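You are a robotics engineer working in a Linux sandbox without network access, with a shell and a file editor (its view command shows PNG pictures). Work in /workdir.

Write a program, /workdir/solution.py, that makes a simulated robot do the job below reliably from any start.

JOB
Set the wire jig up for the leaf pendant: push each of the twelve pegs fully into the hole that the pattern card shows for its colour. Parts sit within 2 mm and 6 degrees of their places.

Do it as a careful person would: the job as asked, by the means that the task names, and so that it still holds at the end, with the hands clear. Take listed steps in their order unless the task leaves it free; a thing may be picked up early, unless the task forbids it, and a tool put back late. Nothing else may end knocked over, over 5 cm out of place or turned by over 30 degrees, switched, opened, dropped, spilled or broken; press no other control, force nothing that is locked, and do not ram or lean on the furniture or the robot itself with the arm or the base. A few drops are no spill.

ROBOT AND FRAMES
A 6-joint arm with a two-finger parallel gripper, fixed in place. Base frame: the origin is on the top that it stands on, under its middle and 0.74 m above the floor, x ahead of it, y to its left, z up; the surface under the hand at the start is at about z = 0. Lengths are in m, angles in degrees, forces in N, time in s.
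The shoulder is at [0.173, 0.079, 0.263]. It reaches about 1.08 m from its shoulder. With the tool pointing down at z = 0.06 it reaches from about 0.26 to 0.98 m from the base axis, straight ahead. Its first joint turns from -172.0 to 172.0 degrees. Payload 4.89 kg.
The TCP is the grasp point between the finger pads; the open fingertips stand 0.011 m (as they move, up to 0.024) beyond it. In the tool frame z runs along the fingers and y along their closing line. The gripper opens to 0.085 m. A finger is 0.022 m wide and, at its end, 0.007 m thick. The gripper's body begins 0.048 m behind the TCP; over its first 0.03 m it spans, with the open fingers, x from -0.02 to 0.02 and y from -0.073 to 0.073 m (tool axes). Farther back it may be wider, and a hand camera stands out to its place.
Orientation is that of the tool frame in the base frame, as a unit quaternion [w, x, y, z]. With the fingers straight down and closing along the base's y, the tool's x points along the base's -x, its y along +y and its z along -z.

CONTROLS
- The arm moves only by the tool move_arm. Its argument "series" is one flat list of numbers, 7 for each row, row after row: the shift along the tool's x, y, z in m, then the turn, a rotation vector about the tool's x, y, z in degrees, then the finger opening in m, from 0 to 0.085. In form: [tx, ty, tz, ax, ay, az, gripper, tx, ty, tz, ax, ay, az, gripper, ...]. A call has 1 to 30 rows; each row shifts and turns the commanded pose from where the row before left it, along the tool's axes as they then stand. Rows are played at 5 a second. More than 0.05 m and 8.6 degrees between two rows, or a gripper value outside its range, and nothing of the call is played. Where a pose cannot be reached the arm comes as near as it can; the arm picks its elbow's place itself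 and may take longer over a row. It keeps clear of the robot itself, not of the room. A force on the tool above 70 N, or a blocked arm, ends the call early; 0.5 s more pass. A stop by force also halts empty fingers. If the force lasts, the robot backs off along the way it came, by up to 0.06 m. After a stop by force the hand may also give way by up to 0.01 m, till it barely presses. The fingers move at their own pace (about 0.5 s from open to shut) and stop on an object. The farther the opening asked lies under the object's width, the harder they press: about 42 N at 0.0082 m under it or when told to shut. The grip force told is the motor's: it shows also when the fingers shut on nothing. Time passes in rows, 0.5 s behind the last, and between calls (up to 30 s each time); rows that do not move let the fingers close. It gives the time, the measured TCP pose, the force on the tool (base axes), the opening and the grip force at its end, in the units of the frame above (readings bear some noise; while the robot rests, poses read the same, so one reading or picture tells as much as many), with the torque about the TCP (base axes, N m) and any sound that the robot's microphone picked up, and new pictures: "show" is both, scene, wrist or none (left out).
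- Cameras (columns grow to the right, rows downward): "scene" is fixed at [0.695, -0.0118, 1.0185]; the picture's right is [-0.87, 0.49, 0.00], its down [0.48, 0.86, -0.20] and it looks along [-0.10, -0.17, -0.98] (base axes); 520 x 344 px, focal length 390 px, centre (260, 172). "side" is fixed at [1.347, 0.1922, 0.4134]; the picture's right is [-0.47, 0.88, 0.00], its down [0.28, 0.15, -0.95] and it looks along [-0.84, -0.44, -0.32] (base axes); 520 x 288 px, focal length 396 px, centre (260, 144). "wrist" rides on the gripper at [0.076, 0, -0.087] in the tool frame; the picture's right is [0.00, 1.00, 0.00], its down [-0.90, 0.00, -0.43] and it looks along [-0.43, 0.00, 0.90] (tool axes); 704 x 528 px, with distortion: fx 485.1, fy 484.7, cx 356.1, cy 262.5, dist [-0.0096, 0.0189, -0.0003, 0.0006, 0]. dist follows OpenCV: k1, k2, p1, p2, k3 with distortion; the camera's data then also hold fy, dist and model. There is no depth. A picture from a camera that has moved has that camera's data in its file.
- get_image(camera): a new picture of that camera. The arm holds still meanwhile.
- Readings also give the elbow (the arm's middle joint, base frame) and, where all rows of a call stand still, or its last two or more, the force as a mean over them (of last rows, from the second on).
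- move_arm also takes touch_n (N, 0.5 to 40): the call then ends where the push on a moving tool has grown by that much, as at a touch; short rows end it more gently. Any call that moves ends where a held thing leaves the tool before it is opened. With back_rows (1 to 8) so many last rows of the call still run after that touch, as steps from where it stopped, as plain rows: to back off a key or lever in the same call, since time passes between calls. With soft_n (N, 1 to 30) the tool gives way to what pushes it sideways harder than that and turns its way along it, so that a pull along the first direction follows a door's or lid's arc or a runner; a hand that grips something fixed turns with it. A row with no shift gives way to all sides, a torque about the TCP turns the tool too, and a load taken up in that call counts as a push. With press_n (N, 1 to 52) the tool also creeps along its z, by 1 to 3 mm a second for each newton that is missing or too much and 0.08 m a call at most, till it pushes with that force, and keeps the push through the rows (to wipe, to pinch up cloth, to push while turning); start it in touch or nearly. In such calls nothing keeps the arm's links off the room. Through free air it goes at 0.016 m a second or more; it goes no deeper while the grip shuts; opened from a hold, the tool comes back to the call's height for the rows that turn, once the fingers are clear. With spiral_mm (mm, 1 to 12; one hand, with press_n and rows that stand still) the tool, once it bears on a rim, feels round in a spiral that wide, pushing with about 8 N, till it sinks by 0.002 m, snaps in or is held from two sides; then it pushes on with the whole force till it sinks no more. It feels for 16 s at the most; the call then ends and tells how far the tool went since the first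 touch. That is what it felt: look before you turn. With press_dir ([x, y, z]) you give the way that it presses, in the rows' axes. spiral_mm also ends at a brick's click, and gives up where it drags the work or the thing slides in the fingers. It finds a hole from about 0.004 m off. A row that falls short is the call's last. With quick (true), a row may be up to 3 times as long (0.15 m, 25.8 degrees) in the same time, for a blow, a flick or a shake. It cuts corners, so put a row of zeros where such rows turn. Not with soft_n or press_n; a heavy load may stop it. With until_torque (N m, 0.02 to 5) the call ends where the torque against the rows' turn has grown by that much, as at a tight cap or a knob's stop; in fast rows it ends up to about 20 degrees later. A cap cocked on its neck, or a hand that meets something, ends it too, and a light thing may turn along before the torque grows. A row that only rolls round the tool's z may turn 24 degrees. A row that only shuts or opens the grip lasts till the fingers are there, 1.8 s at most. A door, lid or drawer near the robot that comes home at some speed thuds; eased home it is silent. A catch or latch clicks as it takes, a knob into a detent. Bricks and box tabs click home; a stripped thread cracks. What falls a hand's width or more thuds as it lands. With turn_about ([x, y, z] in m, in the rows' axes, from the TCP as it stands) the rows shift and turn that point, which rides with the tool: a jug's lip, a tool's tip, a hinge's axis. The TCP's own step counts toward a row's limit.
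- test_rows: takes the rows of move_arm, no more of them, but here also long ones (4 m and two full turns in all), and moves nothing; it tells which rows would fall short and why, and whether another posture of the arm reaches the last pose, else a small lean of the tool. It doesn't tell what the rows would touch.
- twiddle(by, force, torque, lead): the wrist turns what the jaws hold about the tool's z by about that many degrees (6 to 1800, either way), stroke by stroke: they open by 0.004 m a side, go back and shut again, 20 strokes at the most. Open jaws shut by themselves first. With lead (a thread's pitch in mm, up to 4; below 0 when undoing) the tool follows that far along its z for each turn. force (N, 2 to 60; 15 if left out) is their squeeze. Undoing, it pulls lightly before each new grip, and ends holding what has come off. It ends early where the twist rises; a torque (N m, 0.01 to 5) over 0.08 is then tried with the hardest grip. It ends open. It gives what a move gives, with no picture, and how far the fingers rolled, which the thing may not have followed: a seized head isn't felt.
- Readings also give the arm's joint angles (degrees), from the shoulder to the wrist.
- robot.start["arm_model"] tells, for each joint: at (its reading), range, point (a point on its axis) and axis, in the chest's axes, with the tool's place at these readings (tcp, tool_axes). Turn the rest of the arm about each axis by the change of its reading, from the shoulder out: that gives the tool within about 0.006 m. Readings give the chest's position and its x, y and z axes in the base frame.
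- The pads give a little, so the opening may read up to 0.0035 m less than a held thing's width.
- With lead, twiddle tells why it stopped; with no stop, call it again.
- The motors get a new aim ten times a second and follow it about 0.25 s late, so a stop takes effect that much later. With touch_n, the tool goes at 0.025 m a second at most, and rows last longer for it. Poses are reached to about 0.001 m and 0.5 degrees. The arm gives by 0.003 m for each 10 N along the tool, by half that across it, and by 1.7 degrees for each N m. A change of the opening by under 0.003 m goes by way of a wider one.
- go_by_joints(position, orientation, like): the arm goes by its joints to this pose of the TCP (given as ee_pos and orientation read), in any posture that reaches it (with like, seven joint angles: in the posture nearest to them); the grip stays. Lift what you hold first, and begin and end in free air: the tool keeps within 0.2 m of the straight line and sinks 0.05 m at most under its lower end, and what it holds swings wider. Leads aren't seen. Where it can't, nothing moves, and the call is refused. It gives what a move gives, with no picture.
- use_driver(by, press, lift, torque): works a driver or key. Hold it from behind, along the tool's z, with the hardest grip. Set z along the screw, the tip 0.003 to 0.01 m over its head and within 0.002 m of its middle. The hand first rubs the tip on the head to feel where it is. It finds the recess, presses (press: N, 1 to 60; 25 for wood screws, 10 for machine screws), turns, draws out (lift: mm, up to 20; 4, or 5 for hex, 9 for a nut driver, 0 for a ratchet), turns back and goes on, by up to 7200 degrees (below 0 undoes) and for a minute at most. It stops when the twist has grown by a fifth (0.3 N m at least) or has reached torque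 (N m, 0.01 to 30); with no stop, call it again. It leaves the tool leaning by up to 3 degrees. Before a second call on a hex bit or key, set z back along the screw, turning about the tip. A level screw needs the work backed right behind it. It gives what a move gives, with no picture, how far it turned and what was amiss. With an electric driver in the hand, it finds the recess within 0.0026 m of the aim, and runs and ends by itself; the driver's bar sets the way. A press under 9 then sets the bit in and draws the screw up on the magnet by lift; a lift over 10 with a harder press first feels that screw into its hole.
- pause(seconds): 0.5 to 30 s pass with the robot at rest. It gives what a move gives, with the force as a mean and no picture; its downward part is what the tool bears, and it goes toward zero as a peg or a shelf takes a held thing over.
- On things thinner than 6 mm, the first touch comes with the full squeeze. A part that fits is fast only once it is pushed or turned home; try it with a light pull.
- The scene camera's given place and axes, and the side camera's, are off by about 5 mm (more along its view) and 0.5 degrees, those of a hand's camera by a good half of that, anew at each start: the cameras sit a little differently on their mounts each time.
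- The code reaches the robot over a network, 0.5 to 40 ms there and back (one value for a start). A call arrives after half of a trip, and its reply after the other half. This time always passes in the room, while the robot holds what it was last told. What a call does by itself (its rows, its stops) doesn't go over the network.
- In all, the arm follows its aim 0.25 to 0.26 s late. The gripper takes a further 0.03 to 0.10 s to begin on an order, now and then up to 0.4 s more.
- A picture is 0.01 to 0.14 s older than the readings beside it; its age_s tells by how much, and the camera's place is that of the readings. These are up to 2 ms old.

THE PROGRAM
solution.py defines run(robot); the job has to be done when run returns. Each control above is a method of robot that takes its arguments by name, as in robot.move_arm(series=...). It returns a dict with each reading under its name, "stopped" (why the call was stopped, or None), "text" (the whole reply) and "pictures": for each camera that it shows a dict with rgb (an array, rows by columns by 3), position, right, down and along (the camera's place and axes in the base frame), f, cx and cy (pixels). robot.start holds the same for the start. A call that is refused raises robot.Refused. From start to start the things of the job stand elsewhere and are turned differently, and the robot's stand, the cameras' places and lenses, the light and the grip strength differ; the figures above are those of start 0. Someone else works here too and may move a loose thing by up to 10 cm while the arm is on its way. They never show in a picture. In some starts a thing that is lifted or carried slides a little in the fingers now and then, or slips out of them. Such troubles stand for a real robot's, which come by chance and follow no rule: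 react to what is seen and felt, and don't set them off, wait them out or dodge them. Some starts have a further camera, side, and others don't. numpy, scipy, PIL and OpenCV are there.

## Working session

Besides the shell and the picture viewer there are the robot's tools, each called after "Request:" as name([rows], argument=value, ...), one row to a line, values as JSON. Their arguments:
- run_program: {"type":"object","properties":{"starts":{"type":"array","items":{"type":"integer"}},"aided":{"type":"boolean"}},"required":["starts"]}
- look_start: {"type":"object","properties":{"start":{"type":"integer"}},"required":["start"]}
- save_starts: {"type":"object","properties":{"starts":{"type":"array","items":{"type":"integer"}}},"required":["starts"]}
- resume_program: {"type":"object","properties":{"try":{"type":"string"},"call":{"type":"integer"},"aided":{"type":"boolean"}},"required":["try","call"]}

Start 0 reads:
t: 0.0
ee_pos: [0.4763, -0.3632, 0.2839]
orientation: [0.0, 0.0, 1.0, 0.0]
wrist_force: [-0.4, 0.1, -0.8]
torque: [0.04, 0.0, 0.01]
grip_width: 0.0851
gripper_force: 0.0
joint angles: [-55.1, 10.3, 0.0, 103.0, 113.3, 90.0, -55.2]
elbow: [0.1069, -0.0597, 0.677]
chest position: [-0.0, -0.0001, 0.2629]
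chest axes: [[1.0, 0.0, 0.0], [0.0, 1.0, 0.0], [0.0, 0.0, 1.0]]
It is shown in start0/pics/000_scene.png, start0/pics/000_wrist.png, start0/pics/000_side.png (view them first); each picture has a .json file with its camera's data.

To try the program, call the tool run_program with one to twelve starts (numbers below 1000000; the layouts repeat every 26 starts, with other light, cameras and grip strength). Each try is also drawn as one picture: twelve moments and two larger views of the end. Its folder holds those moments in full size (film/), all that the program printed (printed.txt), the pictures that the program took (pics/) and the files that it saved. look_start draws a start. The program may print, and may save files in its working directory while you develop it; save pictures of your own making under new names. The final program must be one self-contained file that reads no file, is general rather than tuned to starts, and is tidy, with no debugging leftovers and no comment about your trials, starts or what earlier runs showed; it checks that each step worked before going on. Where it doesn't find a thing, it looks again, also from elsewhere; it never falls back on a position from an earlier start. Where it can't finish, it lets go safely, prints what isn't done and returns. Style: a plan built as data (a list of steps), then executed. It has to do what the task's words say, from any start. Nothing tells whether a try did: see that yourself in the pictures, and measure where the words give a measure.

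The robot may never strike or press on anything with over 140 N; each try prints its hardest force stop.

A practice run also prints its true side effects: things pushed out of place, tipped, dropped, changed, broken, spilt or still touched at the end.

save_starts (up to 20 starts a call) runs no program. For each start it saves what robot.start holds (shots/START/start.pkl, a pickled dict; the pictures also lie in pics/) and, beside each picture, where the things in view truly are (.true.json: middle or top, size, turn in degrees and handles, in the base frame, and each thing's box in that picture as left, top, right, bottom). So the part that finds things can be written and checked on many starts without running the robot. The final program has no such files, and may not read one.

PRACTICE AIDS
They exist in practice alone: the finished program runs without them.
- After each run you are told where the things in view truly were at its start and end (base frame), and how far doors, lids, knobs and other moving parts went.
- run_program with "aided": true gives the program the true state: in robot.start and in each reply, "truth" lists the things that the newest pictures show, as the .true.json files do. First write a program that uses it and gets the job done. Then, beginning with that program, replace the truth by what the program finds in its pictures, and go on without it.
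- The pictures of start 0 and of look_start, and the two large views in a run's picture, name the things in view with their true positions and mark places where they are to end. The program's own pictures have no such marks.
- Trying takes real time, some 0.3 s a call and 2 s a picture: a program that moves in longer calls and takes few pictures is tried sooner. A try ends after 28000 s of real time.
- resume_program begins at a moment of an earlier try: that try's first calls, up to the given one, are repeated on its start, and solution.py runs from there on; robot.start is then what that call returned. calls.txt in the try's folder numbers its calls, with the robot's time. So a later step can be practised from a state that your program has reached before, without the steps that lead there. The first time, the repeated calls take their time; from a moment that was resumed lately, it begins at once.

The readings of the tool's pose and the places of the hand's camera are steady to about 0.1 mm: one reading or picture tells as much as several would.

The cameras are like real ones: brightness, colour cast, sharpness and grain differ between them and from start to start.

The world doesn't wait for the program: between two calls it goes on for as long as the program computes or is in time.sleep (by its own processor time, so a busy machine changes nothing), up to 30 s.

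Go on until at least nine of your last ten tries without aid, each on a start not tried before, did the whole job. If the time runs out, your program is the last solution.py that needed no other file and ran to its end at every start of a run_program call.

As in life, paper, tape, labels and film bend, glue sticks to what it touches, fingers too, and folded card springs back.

```bash
cd /workdir; ls -laR . | head -50; for f in start0/pics/*.json; do echo $f; cat $f; echo; done; nproc; free -g; python3 -V
```

```text
.:
total 16
drwxr-xr-x  4 agent agent 4096 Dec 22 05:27 .
drwxr-xr-x 22 root  root  4096 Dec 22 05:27 ..
drwxr-xr-x  2 agent agent 4096 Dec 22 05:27 pics
drwxr-xr-x  3 agent agent 4096 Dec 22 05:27 start0

./pics:
total 8
drwxr-xr-x 2 agent agent 4096 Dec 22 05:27 .
drwxr-xr-x 4 agent agent 4096 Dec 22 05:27 ..

./start0:
total 12
drwxr-xr-x 3 agent agent 4096 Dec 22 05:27 .
drwxr-xr-x 4 agent agent 4096 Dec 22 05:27 ..
drwxr-xr-x 2 agent agent 4096 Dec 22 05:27 pics

./start0/pics:
total 992
drwxr-xr-x 2 agent agent   4096 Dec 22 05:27 .
drwxr-xr-x 3 agent agent   4096 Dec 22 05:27 ..
-rw-r--r-- 1 agent agent    197 Jan  1  1970 000_scene.json
-rw-r--r-- 1 agent agent 290928 Jan  1  1970 000_scene.png
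-rw-r--r-- 1 agent agent    197 Jan  1  1970 000_side.json
-rw-r--r-- 1 agent agent 245504 Jan  1  1970 000_side.png
-rw-r--r-- 1 agent agent    276 Jan  1  1970 000_wrist.json
-rw-r--r-- 1 agent agent 454097 Jan  1  1970 000_wrist.png
start0/pics/000_scene.json
{"position": [0.695, -0.0118, 1.0185], "right": [-0.8728, 0.488, 0.0], "down": [0.4785, 0.8559, -0.1963], "along": [-0.0958, -0.1714, -0.9805], "f": 390.1, "cx": 260.0, "cy": 172.0, "age_s": 0.095}
start0/pics/000_side.json
{"position": [1.347, 0.1922, 0.4134], "right": [-0.4659, 0.8848, 0.0], "down": [0.2834, 0.1492, -0.9473], "along": [-0.8382, -0.4414, -0.3203], "f": 395.6, "cx": 260.0, "cy": 144.0, "age_s": 0.062}
start0/pics/000_wrist.json
{"position": [0.4003, -0.3636, 0.3703], "right": [-0.0013, 1.0, -0.001], "down": [0.9021, 0.0017, 0.4315], "along": [0.4315, -0.0003, -0.9021], "f": 485.1, "cx": 356.1, "cy": 262.5, "fy": 484.7, "dist": [-0.0096, 0.0189, -0.0003, 0.0006, 0], "model": "radial", "age_s": 0.032}
2
               total        used        free      shared  buff/cache   available
Mem:               3           0           3           0           0           3
Swap:              0           0           0
Python 3.13.15
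```

View /workdir/start0/pics/000_scene.png

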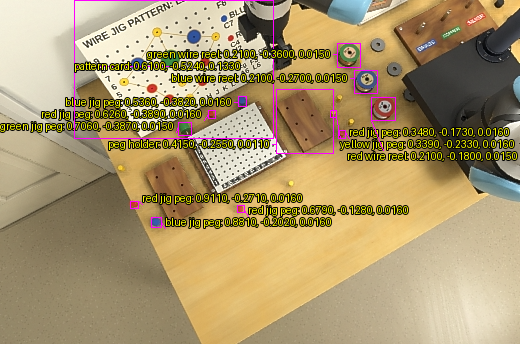

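View /workdir/start0/pics/000_wrist.png

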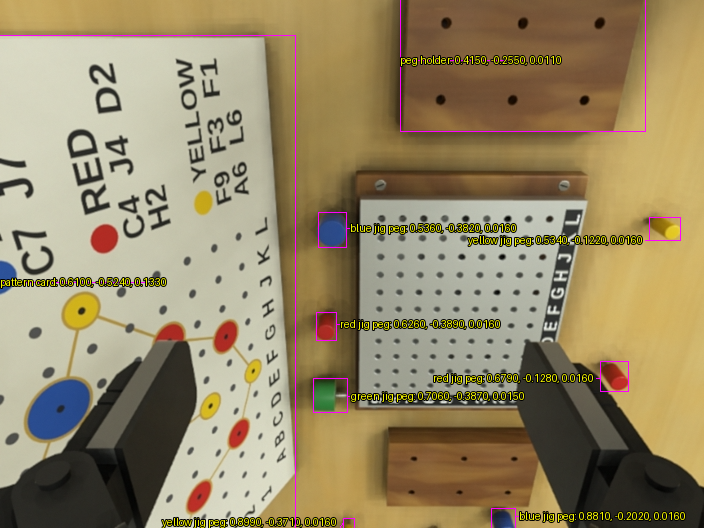

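View /workdir/start0/pics/000_side.png

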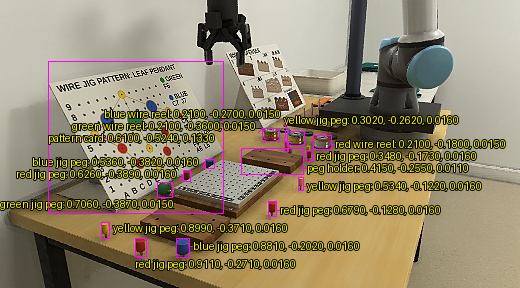

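Request:
save_starts(starts=[0,1,2,3,4,5,6,7,8,9,10,11,12,13,14,15,16,17,18,19])

```text
shots/0: start.pkl, pics/000_scene.true.json, pics/000_wrist.true.json, pics/000_side.true.json
shots/1: start.pkl, pics/000_scene.true.json, pics/000_wrist.true.json, pics/000_side.true.json
shots/2: start.pkl, pics/000_scene.true.json, pics/000_wrist.true.json, pics/000_side.true.json
shots/3: start.pkl, pics/000_scene.true.json, pics/000_wrist.true.json, pics/000_side.true.json
shots/4: start.pkl, pics/000_scene.true.json, pics/000_wrist.true.json, pics/000_side.true.json
shots/5: start.pkl, pics/000_scene.true.json, pics/000_wrist.true.json, pics/000_side.true.json
shots/6: start.pkl, pics/000_scene.true.json, pics/000_wrist.true.json, pics/000_side.true.json
shots/7: start.pkl, pics/000_scene.true.json, pics/000_wrist.true.json, pics/000_side.true.json
shots/8: start.pkl, pics/000_scene.true.json, pics/000_wrist.true.json, pics/000_side.true.json
shots/9: start.pkl, pics/000_scene.true.json, pics/000_wrist.true.json, pics/000_side.true.json
shots/10: start.pkl, pics/000_scene.true.json, pics/000_wrist.true.json, pics/000_side.true.json
shots/11: start.pkl, pics/000_scene.true.json, pics/000_wrist.true.json, pics/000_side.true.json
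shots/12: start.pkl, pics/000_scene.true.json, pics/000_wrist.true.json, pics/000_side.true.json
shots/13: start.pkl, pics/000_scene.true.json, pics/000_wrist.true.json, pics/000_side.true.json
shots/14: start.pkl, pics/000_scene.true.json, pics/000_wrist.true.json, pics/000_side.true.json
shots/15: start.pkl, pics/000_scene.true.json, pics/000_wrist.true.json, pics/000_side.true.json
shots/16: start.pkl, pics/000_scene.true.json, pics/000_wrist.true.json, pics/000_side.true.json
shots/17: start.pkl, pics/000_scene.true.json, pics/000_wrist.true.json, pics/000_side.true.json
shots/18: start.pkl, pics/000_scene.true.json, pics/000_wrist.true.json, pics/000_side.true.json
shots/19: start.pkl, pics/000_scene.true.json, pics/000_wrist.true.json, pics/000_side.true.json
```

Request:
save_starts(starts=[20,21,22,23,24,25,26,27,28,29,30,31])

```text
shots/20: start.pkl, pics/000_scene.true.json, pics/000_wrist.true.json, pics/000_side.true.json
shots/21: start.pkl, pics/000_scene.true.json, pics/000_wrist.true.json, pics/000_side.true.json
shots/22: start.pkl, pics/000_scene.true.json, pics/000_wrist.true.json, pics/000_side.true.json
shots/23: start.pkl, pics/000_scene.true.json, pics/000_wrist.true.json, pics/000_side.true.json
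shots/24: start.pkl, pics/000_scene.true.json, pics/000_wrist.true.json, pics/000_side.true.json
shots/25: start.pkl, pics/000_scene.true.json, pics/000_wrist.true.json, pics/000_side.true.json
shots/26: start.pkl, pics/000_scene.true.json, pics/000_wrist.true.json, pics/000_side.true.json
shots/27: start.pkl, pics/000_scene.true.json, pics/000_wrist.true.json, pics/000_side.true.json
shots/28: start.pkl, pics/000_scene.true.json, pics/000_wrist.true.json, pics/000_side.true.json
shots/29: start.pkl, pics/000_scene.true.json, pics/000_wrist.true.json, pics/000_side.true.json
shots/30: start.pkl, pics/000_scene.true.json, pics/000_wrist.true.json, pics/000_side.true.json
shots/31: start.pkl, pics/000_scene.true.json, pics/000_wrist.true.json, pics/000_side.true.json
```

```bash
cd /workdir; ls -R shots/0; cat shots/0/pics/000_scene.true.json; echo; cat shots/0/pics/000_wrist.true.json; echo; python3 -c "
import pickle
s=pickle.load(open('shots/0/start.pkl','rb'))
for k,v in s.items():
    if k=='pictures':
        for c,p in v.items(): print(c,{a:(b if a!='rgb' else b.shape) for a,b in p.items()})
    else: print(k,v)
"; pip list 2>/dev/null; fc-list | head
```

```text
shots/0:
pics
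start.pkl

shots/0/pics:
000_scene.json
000_scene.png
000_scene.true.json
000_side.json
000_side.png
000_side.true.json
000_wrist.json
000_wrist.png
000_wrist.true.json
{"time_s": 0.0, "things": [{"name": "green jig peg", "centre": [0.706, -0.387, 0.015], "size": [0.03, 0.03, 0.031], "yaw": -1.0, "tilt": 91, "foot_top_z": [-0.006, 0.035], "box": [178, 122, 191, 135]}, {"name": "blue jig peg", "centre": [0.536, -0.382, 0.016], "size": [0.022, 0.022, 0.031], "yaw": -160.0, "tilt": 0, "foot_top_z": [0.0, 0.031], "box": [238, 96, 246, 106]}, {"name": "blue jig peg", "centre": [0.881, -0.202, 0.016], "size": [0.022, 0.022, 0.031], "yaw": -94.0, "tilt": 0, "foot_top_z": [0.0, 0.031], "box": [151, 217, 161, 227]}, {"name": "red jig peg", "centre": [0.911, -0.271, 0.016], "size": [0.016, 0.016, 0.031], "yaw": -176.0, "tilt": 0, "foot_top_z": [0.0, 0.031], "box": [130, 201, 138, 208]}, {"name": "red jig peg", "centre": [0.626, -0.389, 0.016], "size": [0.016, 0.016, 0.031], "yaw": 138.0, "tilt": 0, "foot_top_z": [0.0, 0.031], "box": [208, 110, 215, 118]}, {"name": "red jig peg", "centre": [0.348, -0.173, 0.016], "size": [0.016, 0.016, 0.031], "yaw": 35.0, "tilt": 0, "foot_top_z": [0.0, 0.031], "box": [338, 130, 345, 138]}, {"name": "red jig peg", "centre": [0.679, -0.128, 0.016], "size": [0.016, 0.016, 0.031], "yaw": 138.0, "tilt": 0, "foot_top_z": [0.0, 0.031], "box": [237, 205, 244, 212]}, {"name": "yellow jig peg", "centre": [0.534, -0.122, 0.016], "size": [0.012, 0.012, 0.031], "yaw": -15.0, "tilt": 0, "foot_top_z": [0.0, 0.031]}, {"name": "yellow jig peg", "centre": [0.899, -0.371, 0.016], "size": [0.012, 0.012, 0.031], "yaw": -98.0, "tilt": 0, "foot_top_z": [0.0, 0.031]}, {"name": "yellow jig peg", "centre": [0.302, -0.262, 0.016], "size": [0.012, 0.012, 0.031], "yaw": 64.0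, "tilt": 0, "foot_top_z": [0.0, 0.031]}, {"name": "yellow jig peg", "centre": [0.339, -0.233, 0.016], "size": [0.012, 0.012, 0.031], "yaw": -37.0, "tilt": 0, "foot_top_z": [0.0, 0.031], "box": [330, 110, 336, 117]}, {"name": "pattern card", "centre": [0.61, -0.524, 0.133], "size": [0.42, 0.193, 0.265], "yaw": 180.0, "tilt": 0, "foot_top_z": [0.0, 0.265], "box": [74, 0, 273, 138]}, {"name": "peg holder", "centre": [0.415, -0.255, 0.011], "size": [0.09, 0.15, 0.022], "yaw": -180.0, "tilt": 0, "foot_top_z": [0.0, 0.022], "box": [276, 89, 333, 153]}, {"name": "green wire reel", "centre": [0.21, -0.36, 0.015], "size": [0.056, 0.056, 0.03], "yaw": -160.0, "tilt": 0, "foot_top_z": [0.0, 0.03], "box": [337, 43, 360, 67]}, {"name": "blue wire reel", "centre": [0.21, -0.27, 0.015], "size": [0.056, 0.056, 0.03], "yaw": 180.0, "tilt": 0, "foot_top_z": [0.0, 0.03], "box": [354, 70, 377, 93]}, {"name": "red wire reel", "centre": [0.21, -0.18, 0.015], "size": [0.056, 0.056, 0.03], "yaw": -140.0, "tilt": 0, "foot_top_z": [0.0, 0.03], "box": [371, 97, 395, 120]}]}
{"time_s": 0.0, "things": [{"name": "green jig peg", "centre": [0.706, -0.387, 0.015], "size": [0.03, 0.03, 0.031], "yaw": -1.0, "tilt": 91, "foot_top_z": [-0.006, 0.035], "box": [313, 378, 347, 412]}, {"name": "blue jig peg", "centre": [0.536, -0.382, 0.016], "size": [0.022, 0.022, 0.031], "yaw": -160.0, "tilt": 0, "foot_top_z": [0.0, 0.031], "box": [318, 212, 346, 247]}, {"name": "blue jig peg", "centre": [0.881, -0.202, 0.016], "size": [0.022, 0.022, 0.031], "yaw": -94.0, "tilt": 0, "foot_top_z": [0.0, 0.031], "box": [491, 508, 515, 530]}, {"name": "red jig peg", "centre": [0.911, -0.271, 0.016], "size": [0.016, 0.016, 0.031], "yaw": -176.0, "tilt": 0, "foot_top_z": [0.0, 0.031]}, {"name": "red jig peg", "centre": [0.626, -0.389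, 0.016], "size": [0.016, 0.016, 0.031], "yaw": 138.0, "tilt": 0, "foot_top_z": [0.0, 0.031], "box": [316, 312, 336, 340]}, {"name": "red jig peg", "centre": [0.348, -0.173, 0.016], "size": [0.016, 0.016, 0.031], "yaw": 35.0, "tilt": 0, "foot_top_z": [0.0, 0.031]}, {"name": "red jig peg", "centre": [0.679, -0.128, 0.016], "size": [0.016, 0.016, 0.031], "yaw": 138.0, "tilt": 0, "foot_top_z": [0.0, 0.031], "box": [600, 361, 628, 391]}, {"name": "yellow jig peg", "centre": [0.534, -0.122, 0.016], "size": [0.012, 0.012, 0.031], "yaw": -15.0, "tilt": 0, "foot_top_z": [0.0, 0.031], "box": [649, 217, 680, 240]}, {"name": "yellow jig peg", "centre": [0.899, -0.371, 0.016], "size": [0.012, 0.012, 0.031], "yaw": -98.0, "tilt": 0, "foot_top_z": [0.0, 0.031], "box": [343, 518, 354, 530]}, {"name": "yellow jig peg", "centre": [0.302, -0.262, 0.016], "size": [0.012, 0.012, 0.031], "yaw": 64.0, "tilt": 0, "foot_top_z": [0.0, 0.031]}, {"name": "yellow jig peg", "centre": [0.339, -0.233, 0.016], "size": [0.012, 0.012, 0.031], "yaw": -37.0, "tilt": 0, "foot_top_z": [0.0, 0.031]}, {"name": "pattern card", "centre": [0.61, -0.524, 0.133], "size": [0.42, 0.193, 0.265], "yaw": 180.0, "tilt": 0, "foot_top_z": [0.0, 0.265], "box": [-5, 35, 295, 531]}, {"name": "peg holder", "centre": [0.415, -0.255, 0.011], "size": [0.09, 0.15, 0.022], "yaw": -180.0, "tilt": 0, "foot_top_z": [0.0, 0.022], "box": [400, -6, 645, 131]}, {"name": "green wire reel", "centre": [0.21, -0.36, 0.015], "size": [0.056, 0.056, 0.03], "yaw": -160.0, "tilt": 0, "foot_top_z": [0.0, 0.03]}, {"name": "blue wire reel", "centre": [0.21, -0.27, 0.015], "size": [0.056, 0.056, 0.03], "yaw": 180.0, "tilt": 0, "foot_top_z": [0.0, 0.03]}, {"name": "red wire reel", "centre": [0.21, -0.18, 0.015], "size": [0.056, 0.056, 0.03], "yaw": -140.0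, "tilt": 0, "foot_top_z": [0.0, 0.03]}]}
stopped None
text t: 0.0
ee_pos: [0.4763, -0.3632, 0.2839]
orientation: [0.0, 0.0, 1.0, 0.0]
wrist_force: [-0.4, 0.1, -0.8]
torque: [0.04, 0.0, 0.01]
grip_width: 0.0851
gripper_force: 0.0
joint angles: [-55.1, 10.3, 0.0, 103.0, 113.3, 90.0, -55.2]
elbow: [0.1069, -0.0597, 0.677]
chest position: [-0.0, -0.0001, 0.2629]
chest axes: [[1.0, 0.0, 0.0], [0.0, 1.0, 0.0], [0.0, 0.0, 1.0]]
t 0.0
ee_pos [0.4763, -0.3632, 0.2839]
orientation [0.0, 0.0, 1.0, 0.0]
wrist_force [-0.4, 0.1, -0.8]
torque [0.04, 0.0, 0.01]
grip_width 0.0851
gripper_force 0.0
joint angles [-55.1, 10.3, 0.0, 103.0, 113.3, 90.0, -55.2]
elbow [0.1069, -0.0597, 0.677]
chest position [-0.0, -0.0001, 0.2629]
chest axes [[1.0, 0.0, 0.0], [0.0, 1.0, 0.0], [0.0, 0.0, 1.0]]
scene {'position': array([ 0.695 , -0.0118,  1.0185]), 'right': array([-0.8728,  0.488 ,  0.    ]), 'down': array([ 0.4785,  0.8559, -0.1963]), 'along': array([-0.0958, -0.1714, -0.9805]), 'f': 390.1, 'cx': 260.0, 'cy': 172.0, 'age_s': 0.095, 'rgb': (344, 520, 3)}
wrist {'position': array([ 0.4003, -0.3636,  0.3703]), 'right': array([-0.0013,  1.    , -0.001 ]), 'down': array([0.9021, 0.0017, 0.4315]), 'along': array([ 4.315e-01, -3.000e-04, -9.021e-01]), 'f': 485.1, 'cx': 356.1, 'cy': 262.5, 'fy': 484.7, 'dist': array([-0.0096,  0.0189, -0.0003,  0.0006,  0.    ]), 'model': 'radial', 'age_s': 0.032, 'rgb': (528, 704, 3)}
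side {'position': array([1.347 , 0.1922, 0.4134]), 'right': array([-0.4659,  0.8848,  0.    ]), 'down': array([ 0.2834,  0.1492, -0.9473]), 'along': array([-0.8382, -0.4414, -0.3203]), 'f': 395.6, 'cx': 260.0, 'cy': 144.0, 'age_s': 0.062, 'rgb': (288, 520, 3)}
arm_model {'at': [-55.14, 10.32, 0.0, 103.0, 113.33, 90.01, -55.15], 'range': [[-170.0, 170.0], [-95.0, 112.0], [0.0, 0.0], [2.0, 164.0], [-66.0, 273.0], [-170.0, 170.0], [-175.0, 175.0]], 'point': [[0.06, 0.0, 0.0], [0.1732, 0.0789, 0.0], [0.1732, 0.0789, 0.0], [0.1092, -0.0584, 0.4182], [0.315, -0.3538, 0.263], [0.4192, -0.2812, 0.263], [0.4764, -0.3633, 0.163]], 'axis': [[0.0, 0.0, 1.0], [0.8205, 0.5716, 0.0], [0.0, 0.0, 0.0], [0.8205, 0.5716, 0.0], [-0.8205, -0.5716, 0.0], [-0.5716, 0.8205, -0.0002], [0.0, -0.0002, -1.0]], 'slides': [False, False, False, False, False, False, False], 'tcp': [0.4764, -0.3633, 0.021], 'tool_axes': [[-1.0, -0.0002, 0.0], [-0.0002, 1.0, -0.0002], [0.0, -0.0002, -1.0]]}bash: fc-list: command not found
```

```bash
cd /workdir; python3 -c "
import json,pickle,glob
for s in range(32):
    T={}
    for c in ['scene','wrist','side']:
        try: t=json.load(open(f'shots/{s}/pics/000_{c}.true.json'))
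        except: continue
        for x in t['things']: T[(x['name'],tuple(x['centre']))]=x
    st=pickle.load(open(f'shots/{s}/start.pkl','rb'))
    print('==',s,st['ee_pos'],st['orientation'],list(st['pictures']), st['chest position'], st['arm_model']['point'][1], sum('peg' in k[0] and 'holder' not in k[0] for k in T))
    for k,x in sorted(T.items()):
        if 'reel' in x['name']: continue
        print('   ',x['name'],x['centre'],x['size'][0],x['yaw'],x['tilt'])
" > all_truth.txt; head -150 all_truth.txt; grep == all_truth.txt; python3 -c "
import cv2,scipy,numpy,PIL;print(cv2.__version__,scipy.__version__,numpy.__version__,PIL.__version__)"
```

```text
== 0 [0.4763, -0.3632, 0.2839] [0.0, 0.0, 1.0, 0.0] ['scene', 'wrist', 'side'] [-0.0, -0.0001, 0.2629] [0.1732, 0.0789, 0.0] 11
    blue jig peg [0.536, -0.382, 0.016] 0.022 -160.0 0
    blue jig peg [0.881, -0.202, 0.016] 0.022 -94.0 0
    green jig peg [0.706, -0.387, 0.015] 0.03 -1.0 91
    pattern card [0.61, -0.524, 0.133] 0.42 180.0 0
    peg holder [0.415, -0.255, 0.011] 0.09 -180.0 0
    red jig peg [0.348, -0.173, 0.016] 0.016 35.0 0
    red jig peg [0.626, -0.389, 0.016] 0.016 138.0 0
    red jig peg [0.679, -0.128, 0.016] 0.016 138.0 0
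    red jig peg [0.911, -0.271, 0.016] 0.016 -176.0 0
    yellow jig peg [0.302, -0.262, 0.016] 0.012 64.0 0
    yellow jig peg [0.339, -0.233, 0.016] 0.012 -37.0 0
    yellow jig peg [0.534, -0.122, 0.016] 0.012 -15.0 0
    yellow jig peg [0.899, -0.371, 0.016] 0.012 -98.0 0
== 1 [0.2292, -0.402, 0.2603] [0.0, 0.0, 1.0, 0.0] ['scene', 'wrist', 'side'] [-0.0, 0.0001, 0.2629] [0.1975, 0.0119, 0.0] 10
    blue jig peg [0.224, -0.333, 0.016] 0.022 68.0 0
    blue jig peg [0.455, -0.593, 0.016] 0.022 -86.0 0
    felt washer [-0.011, -0.173, 0.004] 0.04 -45.0 0
    green jig peg [0.342, -0.862, 0.016] 0.03 64.0 0
    pattern card [0.074, -0.731, 0.133] 0.42 137.0 0
    peg holder [0.166, -0.4, 0.011] 0.09 142.0 0
    red jig peg [0.115, -0.585, 0.016] 0.016 -99.0 0
    red jig peg [0.173, -0.511, 0.016] 0.016 -126.0 0
    red jig peg [0.386, -0.479, 0.016] 0.016 54.0 0
    red jig peg [0.484, -0.773, 0.016] 0.016 170.0 0
    yellow jig peg [0.299, -0.467, 0.016] 0.012 -132.0 0
    yellow jig peg [0.42, -0.513, 0.016] 0.012 -120.0 0
    yellow jig peg [0.569, -0.696, 0.016] 0.012 2.0 0
== 2 [0.5492, 0.1195, 0.3125] [0.0, 0.001, 1.0, 0.0] ['scene', 'wrist', 'side'] [0.0001, 0.0002, 0.263] [0.0641, 0.1379, 0.0] 12
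    blue jig peg [0.34, -0.264, 0.016] 0.022 166.0 0
    blue jig peg [0.805, -0.217, 0.027] 0.022 -146.0 0
    green jig peg [0.888, -0.287, 0.016] 0.03 -36.0 0
    red jig peg [0.359, -0.14, 0.016] 0.016 135.0 0
    red jig peg [0.548, -0.139, 0.016] 0.016 -144.0 0
    red jig peg [0.644, -0.394, 0.008] 0.016 -1.0 90
    red jig peg [0.683, -0.163, 0.016] 0.016 -25.0 0
    yellow jig peg [0.317, -0.221, 0.016] 0.012 -51.0 0
    yellow jig peg [0.365, -0.368, 0.016] 0.012 71.0 0
    yellow jig peg [0.491, -0.117, 0.016] 0.012 -28.0 0
    yellow jig peg [0.527, -0.17, 0.016] 0.012 72.0 0
    yellow jig peg [0.776, -0.15, 0.016] 0.012 19.0 0
== 3 [0.1309, -0.4201, 0.3114] [0.0, 0.0, 1.0, 0.0] ['scene', 'wrist', 'side'] [-0.0001, 0.0001, 0.2631] [0.1964, -0.021, 0.0] 12
    blue jig peg [0.025, -0.535, 0.016] 0.022 144.0 0
    blue jig peg [0.48, -0.715, 0.016] 0.022 123.0 0
    felt washer [-0.011, -0.315, 0.004] 0.04 -45.0 0
    green jig peg [0.407, -0.654, 0.016] 0.03 148.0 0
    peg holder [0.159, -0.57, 0.011] 0.09 124.0 0
    red jig peg [0.127, -0.462, 0.016] 0.016 119.0 0
    red jig peg [0.228, -0.502, 0.008] 0.016 -53.0 90
    red jig peg [0.327, -0.933, 0.016] 0.016 5.0 0
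    red jig peg [0.327, -0.568, 0.016] 0.016 90.0 0
    yellow jig peg [0.114, -0.699, 0.016] 0.012 33.0 0
    yellow jig peg [0.223, -0.858, 0.016] 0.012 92.0 0
    yellow jig peg [0.231, -0.479, 0.016] 0.012 -7.0 0
    yellow jig peg [0.367, -0.961, 0.006] 0.012 -49.0 90
    yellow jig peg [0.483, -0.79, 0.016] 0.012 136.0 0
== 4 [0.2798, 0.4796, 0.2868] [0.0, 0.0, 1.0, 0.0] ['scene', 'wrist', 'side'] [-0.0, -0.0001, 0.2629] [-0.0468, 0.0874, 0.0] 12
    blue jig peg [0.541, 0.204, 0.011] 0.022 -45.0 91
    blue jig peg [0.566, 0.27, 0.011] 0.022 -125.0 91
    green jig peg [0.914, 0.359, 0.015] 0.03 -82.0 91
    red jig peg [0.442, 0.18, 0.016] 0.016 -30.0 0
    red jig peg [0.575, 0.173, 0.008] 0.016 -41.0 90
    red jig peg [0.743, 0.117, 0.008] 0.016 -136.0 90
    red jig peg [0.921, 0.312, 0.016] 0.016 80.0 0
    yellow jig peg [0.483, 0.02, 0.016] 0.012 114.0 0
    yellow jig peg [0.682, 0.072, 0.016] 0.012 49.0 0
    yellow jig peg [0.757, 0.159, 0.016] 0.012 38.0 0
    yellow jig peg [0.822, 0.218, 0.016] 0.012 -4.0 0
    yellow jig peg [0.845, 0.487, 0.016] 0.012 -17.0 0
== 5 [0.7616, 0.1329, 0.1553] [0.0, 0.0, 1.0, 0.0] ['scene', 'wrist', 'side'] [0.0001, 0.0, 0.2628] [0.0602, 0.138, 0.0] 10
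    blue jig peg [0.339, -0.451, 0.011] 0.022 123.0 91
    blue jig peg [0.413, -0.564, 0.016] 0.022 -112.0 0
    green jig peg [0.571, -0.673, 0.016] 0.03 -90.0 0
    red jig peg [0.105, -0.536, 0.016] 0.016 73.0 0
    red jig peg [0.289, -0.786, 0.016] 0.016 173.0 0
    red jig peg [0.38, -0.859, 0.016] 0.016 -36.0 0
    red jig peg [0.462, -0.599, 0.008] 0.016 -44.0 90
    yellow jig peg [0.124, -0.387, 0.016] 0.012 -76.0 0
    yellow jig peg [0.408, -0.515, 0.016] 0.012 -65.0 0
    yellow jig peg [0.462, -0.886, 0.016] 0.012 135.0 0
== 6 [0.5878, 0.0794, 0.344] [0.0, 0.0, 1.0, 0.0] ['scene', 'wrist', 'side'] [-0.0, 0.0, 0.263] [0.0743, 0.1373, 0.0] 12
    blue jig peg [0.428, -0.318, 0.011] 0.022 84.0 91
    blue jig peg [0.599, -0.198, 0.016] 0.022 32.0 0
    green jig peg [0.832, -0.413, 0.016] 0.03 160.0 0
    red jig peg [0.329, -0.184, 0.016] 0.016 -150.0 0
    red jig peg [0.419, -0.428, 0.016] 0.016 -3.0 0
    red jig peg [0.426, -0.41, 0.008] 0.016 107.0 90
    red jig peg [0.679, -0.201, 0.016] 0.016 129.0 0
    yellow jig peg [0.282, -0.233, 0.016] 0.012 -58.0 0
    yellow jig peg [0.302, -0.41, 0.016] 0.012 0.0 0
    yellow jig peg [0.372, -0.163, 0.016] 0.012 19.0 0
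    yellow jig peg [0.54, -0.18, 0.016] 0.012 -110.0 0
    yellow jig peg [0.851, -0.337, 0.016] 0.012 -106.0 0
== 7 [0.4519, -0.3665, 0.2543] [0.0, -0.001, 1.0, 0.0] ['scene', 'wrist', 'side'] [0.0, 0.0, 0.263] [0.1765, 0.074, 0.0] 12
    blue jig peg [0.057, -0.522, 0.016] 0.022 -34.0 0
    blue jig peg [0.348, -0.8, 0.016] 0.022 -65.0 0
    green jig peg [0.521, -0.661, 0.016] 0.03 69.0 0
    peg holder [0.184, -0.474, 0.011] 0.09 135.0 0
    red jig peg [0.151, -0.346, 0.016] 0.016 99.0 0
    red jig peg [0.197, -0.549, 0.008] 0.016 -124.0 90
    red jig peg [0.463, -0.568, 0.016] 0.016 159.0 0
    red jig peg [0.473, -0.65, 0.016] 0.016 138.0 0
    yellow jig peg [0.135, -0.436, 0.016] 0.012 -89.0 0
    yellow jig peg [0.172, -0.387, 0.016] 0.012 11.0 0
    yellow jig peg [0.37, -0.515, 0.016] 0.012 12.0 0
    yellow jig peg [0.41, -0.566, 0.016] 0.012 -112.0 0
    yellow jig peg [0.429, -0.591, 0.016] 0.012 -13.0 0
== 8 [0.542, -0.2738, 0.2497] [0.0, 0.0, 1.0, 0.0] ['scene', 'wrist', 'side'] [-0.0, -0.0001, 0.2629] [0.1552, 0.0999, 0.0] 10
    blue jig peg [0.139, -0.609, 0.016] 0.022 80.0 0
    blue jig peg [0.366, -0.679, 0.011] 0.022 53.0 91
    green jig peg [0.538, -0.81, 0.016] 0.03 -29.0 0
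    red jig peg [0.176, -0.472, 0.016] 0.016 -159.0 0
    red jig peg [0.177, -0.568, 0.016] 0.016 19.0 0
    red jig peg [0.286, -0.859, 0.016] 0.016 40.0 0
    red jig peg [0.379, -0.639, 0.016] 0.016 115.0 0
    yellow jig peg [0.317, -0.581, 0.016] 0.012 -80.0 0
    yellow jig peg [0.327, -0.648, 0.006] 0.012 51.0 90
    yellow jig peg [0.401, -0.675, 0.016] 0.012 -15.0 0
== 9 [0.7558, 0.0425, 0.1552] [0.0, 0.0, 1.0, 0.0] ['scene', 'wrist', 'side'] [-0.0001, 0.0001, 0.2629] [0.0783, 0.1368, 0.0] 12
    blue jig peg [-0.019, -0.483, 0.016] 0.022 -21.0 0
    blue jig peg [0.42, -0.783, 0.016] 0.022 -96.0 0
    green jig peg [0.258, -0.452, 0.016] 0.03 170.0 0
    red jig peg [-0.009, -0.54, 0.016] 0.016 -15.0 0
    red jig peg [0.031, -0.545, 0.008] 0.016 63.0 90
    red jig peg [0.303, -0.49, 0.016] 0.016 121.0 0
    red jig peg [0.477, -0.655, 0.016] 0.016 -1.0 0
    yellow jig peg [0.136, -0.688, 0.006] 0.012 -45.0 90
    yellow jig peg [0.192, -0.746, 0.016] 0.012 -4.0 0
    yellow jig peg [0.355, -0.571, 0.016] 0.012 -142.0 0
    yellow jig peg [0.39, -0.612, 0.016] 0.012 2.0 0
    yellow jig peg [0.429, -0.625, 0.016] 0.012 124.0 0
== 10 [0.4191, -0.18, 0.2932] [0.0, 0.0, 1.0, -0.001] ['scene', 'wrist', 'side'] [-0.0001, 0.0, 0.2631] [0.1594, 0.0958, 0.0] 12
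    blue jig peg [0.405, -0.083, 0.016] 0.022 -11.0 0
    blue jig peg [0.904, -0.209, 0.016] 0.022 162.0 0
    green jig peg [0.775, -0.33, 0.015] 0.03 -117.0 91
    peg holder [0.415, -0.205, 0.011] 0.09 -180.0 0
    red jig peg [0.299, -0.294, 0.016] 0.016 116.0 0
    red jig peg [0.435, -0.303, 0.016] 0.016 -21.0 0
    red jig peg [0.588, -0.063, 0.016] 0.016 80.0 0
    red jig peg [0.742, -0.085, 0.016] 0.016 174.0 0
    yellow jig peg [0.317, -0.216, 0.016] 0.012 -169.0 0
    yellow jig peg [0.544, -0.119, 0.006] 0.012 -1.0 90
    yellow jig peg [0.572, -0.337, 0.016] 0.012 -14.0 0
    yellow jig peg [0.619, -0.114, 0.016] 0.012 -124.0 0
    yellow jig peg [0.642, -0.332, 0.016] 0.012 -6.0 0
== 11 [0.7554, 0.0396, 0.1552] [0.0, 0.0, 1.0, 0.0] ['scene', 'wrist', 'side'] [-0.0, -0.0001, 0.2629] [0.0788, 0.1367, 0.0] 10
    blue jig peg [0.41, -0.547, 0.016] 0.022 79.0 0
    blue jig peg [0.507, -0.703, 0.016] 0.022 -54.0 0
    green jig peg [0.463, -0.865, 0.016] 0.03 2.0 0
    red jig peg [0.074, -0.456, 0.008] 0.016 -65.0 90
== 0 [0.4763, -0.3632, 0.2839] [0.0, 0.0, 1.0, 0.0] ['scene', 'wrist', 'side'] [-0.0, -0.0001, 0.2629] [0.1732, 0.0789, 0.0] 11
== 1 [0.2292, -0.402, 0.2603] [0.0, 0.0, 1.0, 0.0] ['scene', 'wrist', 'side'] [-0.0, 0.0001, 0.2629] [0.1975, 0.0119, 0.0] 10
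== 2 [0.5492, 0.1195, 0.3125] [0.0, 0.001, 1.0, 0.0] ['scene', 'wrist', 'side'] [0.0001, 0.0002, 0.263] [0.0641, 0.1379, 0.0] 12
== 3 [0.1309, -0.4201, 0.3114] [0.0, 0.0, 1.0, 0.0] ['scene', 'wrist', 'side'] [-0.0001, 0.0001, 0.2631] [0.1964, -0.021, 0.0] 12
== 4 [0.2798, 0.4796, 0.2868] [0.0, 0.0, 1.0, 0.0] ['scene', 'wrist', 'side'] [-0.0, -0.0001, 0.2629] [-0.0468, 0.0874, 0.0] 12
== 5 [0.7616, 0.1329, 0.1553] [0.0, 0.0, 1.0, 0.0] ['scene', 'wrist', 'side'] [0.0001, 0.0, 0.2628] [0.0602, 0.138, 0.0] 10
== 6 [0.5878, 0.0794, 0.344] [0.0, 0.0, 1.0, 0.0] ['scene', 'wrist', 'side'] [-0.0, 0.0, 0.263] [0.0743, 0.1373, 0.0] 12
== 7 [0.4519, -0.3665, 0.2543] [0.0, -0.001, 1.0, 0.0] ['scene', 'wrist', 'side'] [0.0, 0.0, 0.263] [0.1765, 0.074, 0.0] 12
== 8 [0.542, -0.2738, 0.2497] [0.0, 0.0, 1.0, 0.0] ['scene', 'wrist', 'side'] [-0.0, -0.0001, 0.2629] [0.1552, 0.0999, 0.0] 10
== 9 [0.7558, 0.0425, 0.1552] [0.0, 0.0, 1.0, 0.0] ['scene', 'wrist', 'side'] [-0.0001, 0.0001, 0.2629] [0.0783, 0.1368, 0.0] 12
== 10 [0.4191, -0.18, 0.2932] [0.0, 0.0, 1.0, -0.001] ['scene', 'wrist', 'side'] [-0.0001, 0.0, 0.2631] [0.1594, 0.0958, 0.0] 12
== 11 [0.7554, 0.0396, 0.1552] [0.0, 0.0, 1.0, 0.0] ['scene', 'wrist', 'side'] [-0.0, -0.0001, 0.2629] [0.0788, 0.1367, 0.0] 10
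== 12 [0.52, -0.2116, 0.3198] [0.0, 0.0, 1.0, -0.001] ['scene', 'wrist', 'side'] [-0.0, -0.0002, 0.2631] [0.1487, 0.1057, 0.0] 12
== 13 [0.408, -0.4737, 0.291] [0.0, -0.001, 1.0, 0.0] ['scene', 'wrist', 'side'] [0.0, 0.0002, 0.2631] [0.1869, 0.0541, 0.0] 12
== 14 [0.4366, 0.1172, 0.2597] [0.0, 0.0, 1.0, 0.0] ['scene', 'wrist', 'side'] [0.0002, -0.0001, 0.263] [0.0663, 0.1379, 0.0] 12
== 15 [-0.072, 0.4986, 0.2455] [0.0, 0.0, 1.0, 0.0] ['scene', 'wrist', 'side'] [-0.0, -0.0001, 0.2629] [-0.078, 0.0006, 0.0] 12
== 16 [0.4575, -0.218, 0.333] [-0.001, 0.0, 1.0, -0.001] ['scene', 'wrist', 'side'] [0.0001, -0.0, 0.2628] [0.1591, 0.096, 0.0] 12
== 17 [0.355, -0.3661, 0.309] [0.0, -0.001, 1.0, 0.0] ['scene', 'wrist', 'side'] [-0.0, -0.0, 0.2629] [0.1877, 0.0524, 0.0] 12
== 18 [0.3905, -0.1974, 0.3464] [-0.002, 0.0, 1.0, -0.001] ['scene', 'wrist', 'side'] [0.0, 0.0001, 0.2629] [0.1674, 0.0866, 0.0] 12
== 19 [0.0954, -0.5927, 0.3102] [0.0, 0.0, 1.0, 0.0] ['scene', 'wrist', 'side'] [-0.0002, -0.0, 0.263] [0.196, -0.0232, 0.0] 12
== 20 [0.3793, -0.3742, 0.2512] [0.0, -0.001, 1.0, -0.001] ['scene', 'wrist', 'side'] [-0.0001, -0.0001, 0.2629] [0.1854, 0.0576, 0.0] 12
== 21 [0.4943, -0.3783, 0.3301] [0.0, 0.0, 1.0, 0.0] ['scene', 'wrist', 'side'] [0.0, -0.0001, 0.263] [0.1724, 0.0801, 0.0] 12
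== 22 [0.2599, -0.5541, 0.3485] [0.0, 0.0, 1.0, 0.0] ['scene', 'wrist', 'side'] [0.0001, -0.0, 0.2631] [0.1971, 0.0161, 0.0] 11
== 23 [0.375, -0.4652, 0.2989] [0.0, 0.0, 1.0, 0.0] ['scene', 'wrist', 'side'] [-0.0, -0.0, 0.263] [0.1894, 0.0479, 0.0] 12
== 24 [0.7615, 0.14, 0.1554] [0.0, 0.0, 1.0, 0.0] ['scene', 'wrist', 'side'] [0.0, -0.0001, 0.263] [0.0588, 0.138, 0.0] 10
== 25 [0.4689, 0.2099, 0.2515] [0.0, 0.0, 1.0, 0.0] ['scene', 'wrist', 'side'] [-0.0001, -0.0001, 0.2632] [0.0355, 0.1358, 0.0] 12
== 26 [0.4058, -0.3186, 0.3138] [0.0, 0.0, 1.0, 0.0] ['scene', 'wrist', 'side'] [-0.0001, -0.0001, 0.263] [0.1786, 0.0706, 0.0] 12
== 27 [0.2019, -0.495, 0.2469] [0.0, 0.0, 1.0, 0.0] ['scene', 'wrist', 'side'] [0.0, 0.0002, 0.263] [0.198, 0.0022, 0.0] 12
== 28 [0.2749, -0.4254, 0.3354] [0.0, 0.0, 1.0, 0.0] ['scene', 'wrist', 'side'] [0.0001, 0.0001, 0.2629] [0.1957, 0.0251, 0.0] 12
== 29 [0.3815, -0.2817, 0.2612] [0.0, 0.0, 1.0, 0.0] ['scene', 'wrist', 'side'] [0.0, -0.0, 0.2628] [0.1789, 0.07, 0.0] 12
== 30 [0.4444, 0.168, 0.2645] [0.0, 0.0, 1.0, 0.0] ['scene', 'wrist', 'side'] [0.0001, -0.0001, 0.2631] [0.0481, 0.1375, 0.0] 12
== 31 [0.327, -0.3118, 0.2723] [0.0, 0.0, 1.0, 0.0] ['scene', 'wrist', 'side'] [-0.0001, 0.0, 0.2632] [0.1884, 0.0506, 0.0] 12
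4.12.0 1.16.1 2.3.5 12.3.0
```

```bash
cd /workdir; mkdir -p v; cat > mont.py <<'E'
import sys,pickle,numpy as np,cv2
cam=sys.argv[1]; out=sys.argv[2]; cols=int(sys.argv[3]); sc=float(sys.argv[4]); ss=[int(x) for x in sys.argv[5:]]
ims=[]
for s in ss:
    st=pickle.load(open(f'shots/{s}/start.pkl','rb'))
    if cam not in st['pictures']: continue
    im=st['pictures'][cam]['rgb'][:,:,::-1].copy()
    im=cv2.resize(im,None,fx=sc,fy=sc,interpolation=cv2.INTER_CUBIC)
    cv2.putText(im,str(s),(5,25),0,0.8,(255,0,255),2)
    ims.append(im)
H=max(i.shape[0] for i in ims);W=max(i.shape[1] for i in ims)
rows=(len(ims)+cols-1)//cols
M=np.zeros((rows*H,cols*W,3),np.uint8)
for k,i in enumerate(ims): M[k//cols*H:k//cols*H+i.shape[0],k%cols*W:k%cols*W+i.shape[1]]=i
cv2.imwrite(out,M)
E
python3 mont.py scene v/a.png 3 1.2 0 1 2 3 4 5 6 7 8; python3 mont.py scene v/b.png 1 3 0
```

```text
(no output)
```

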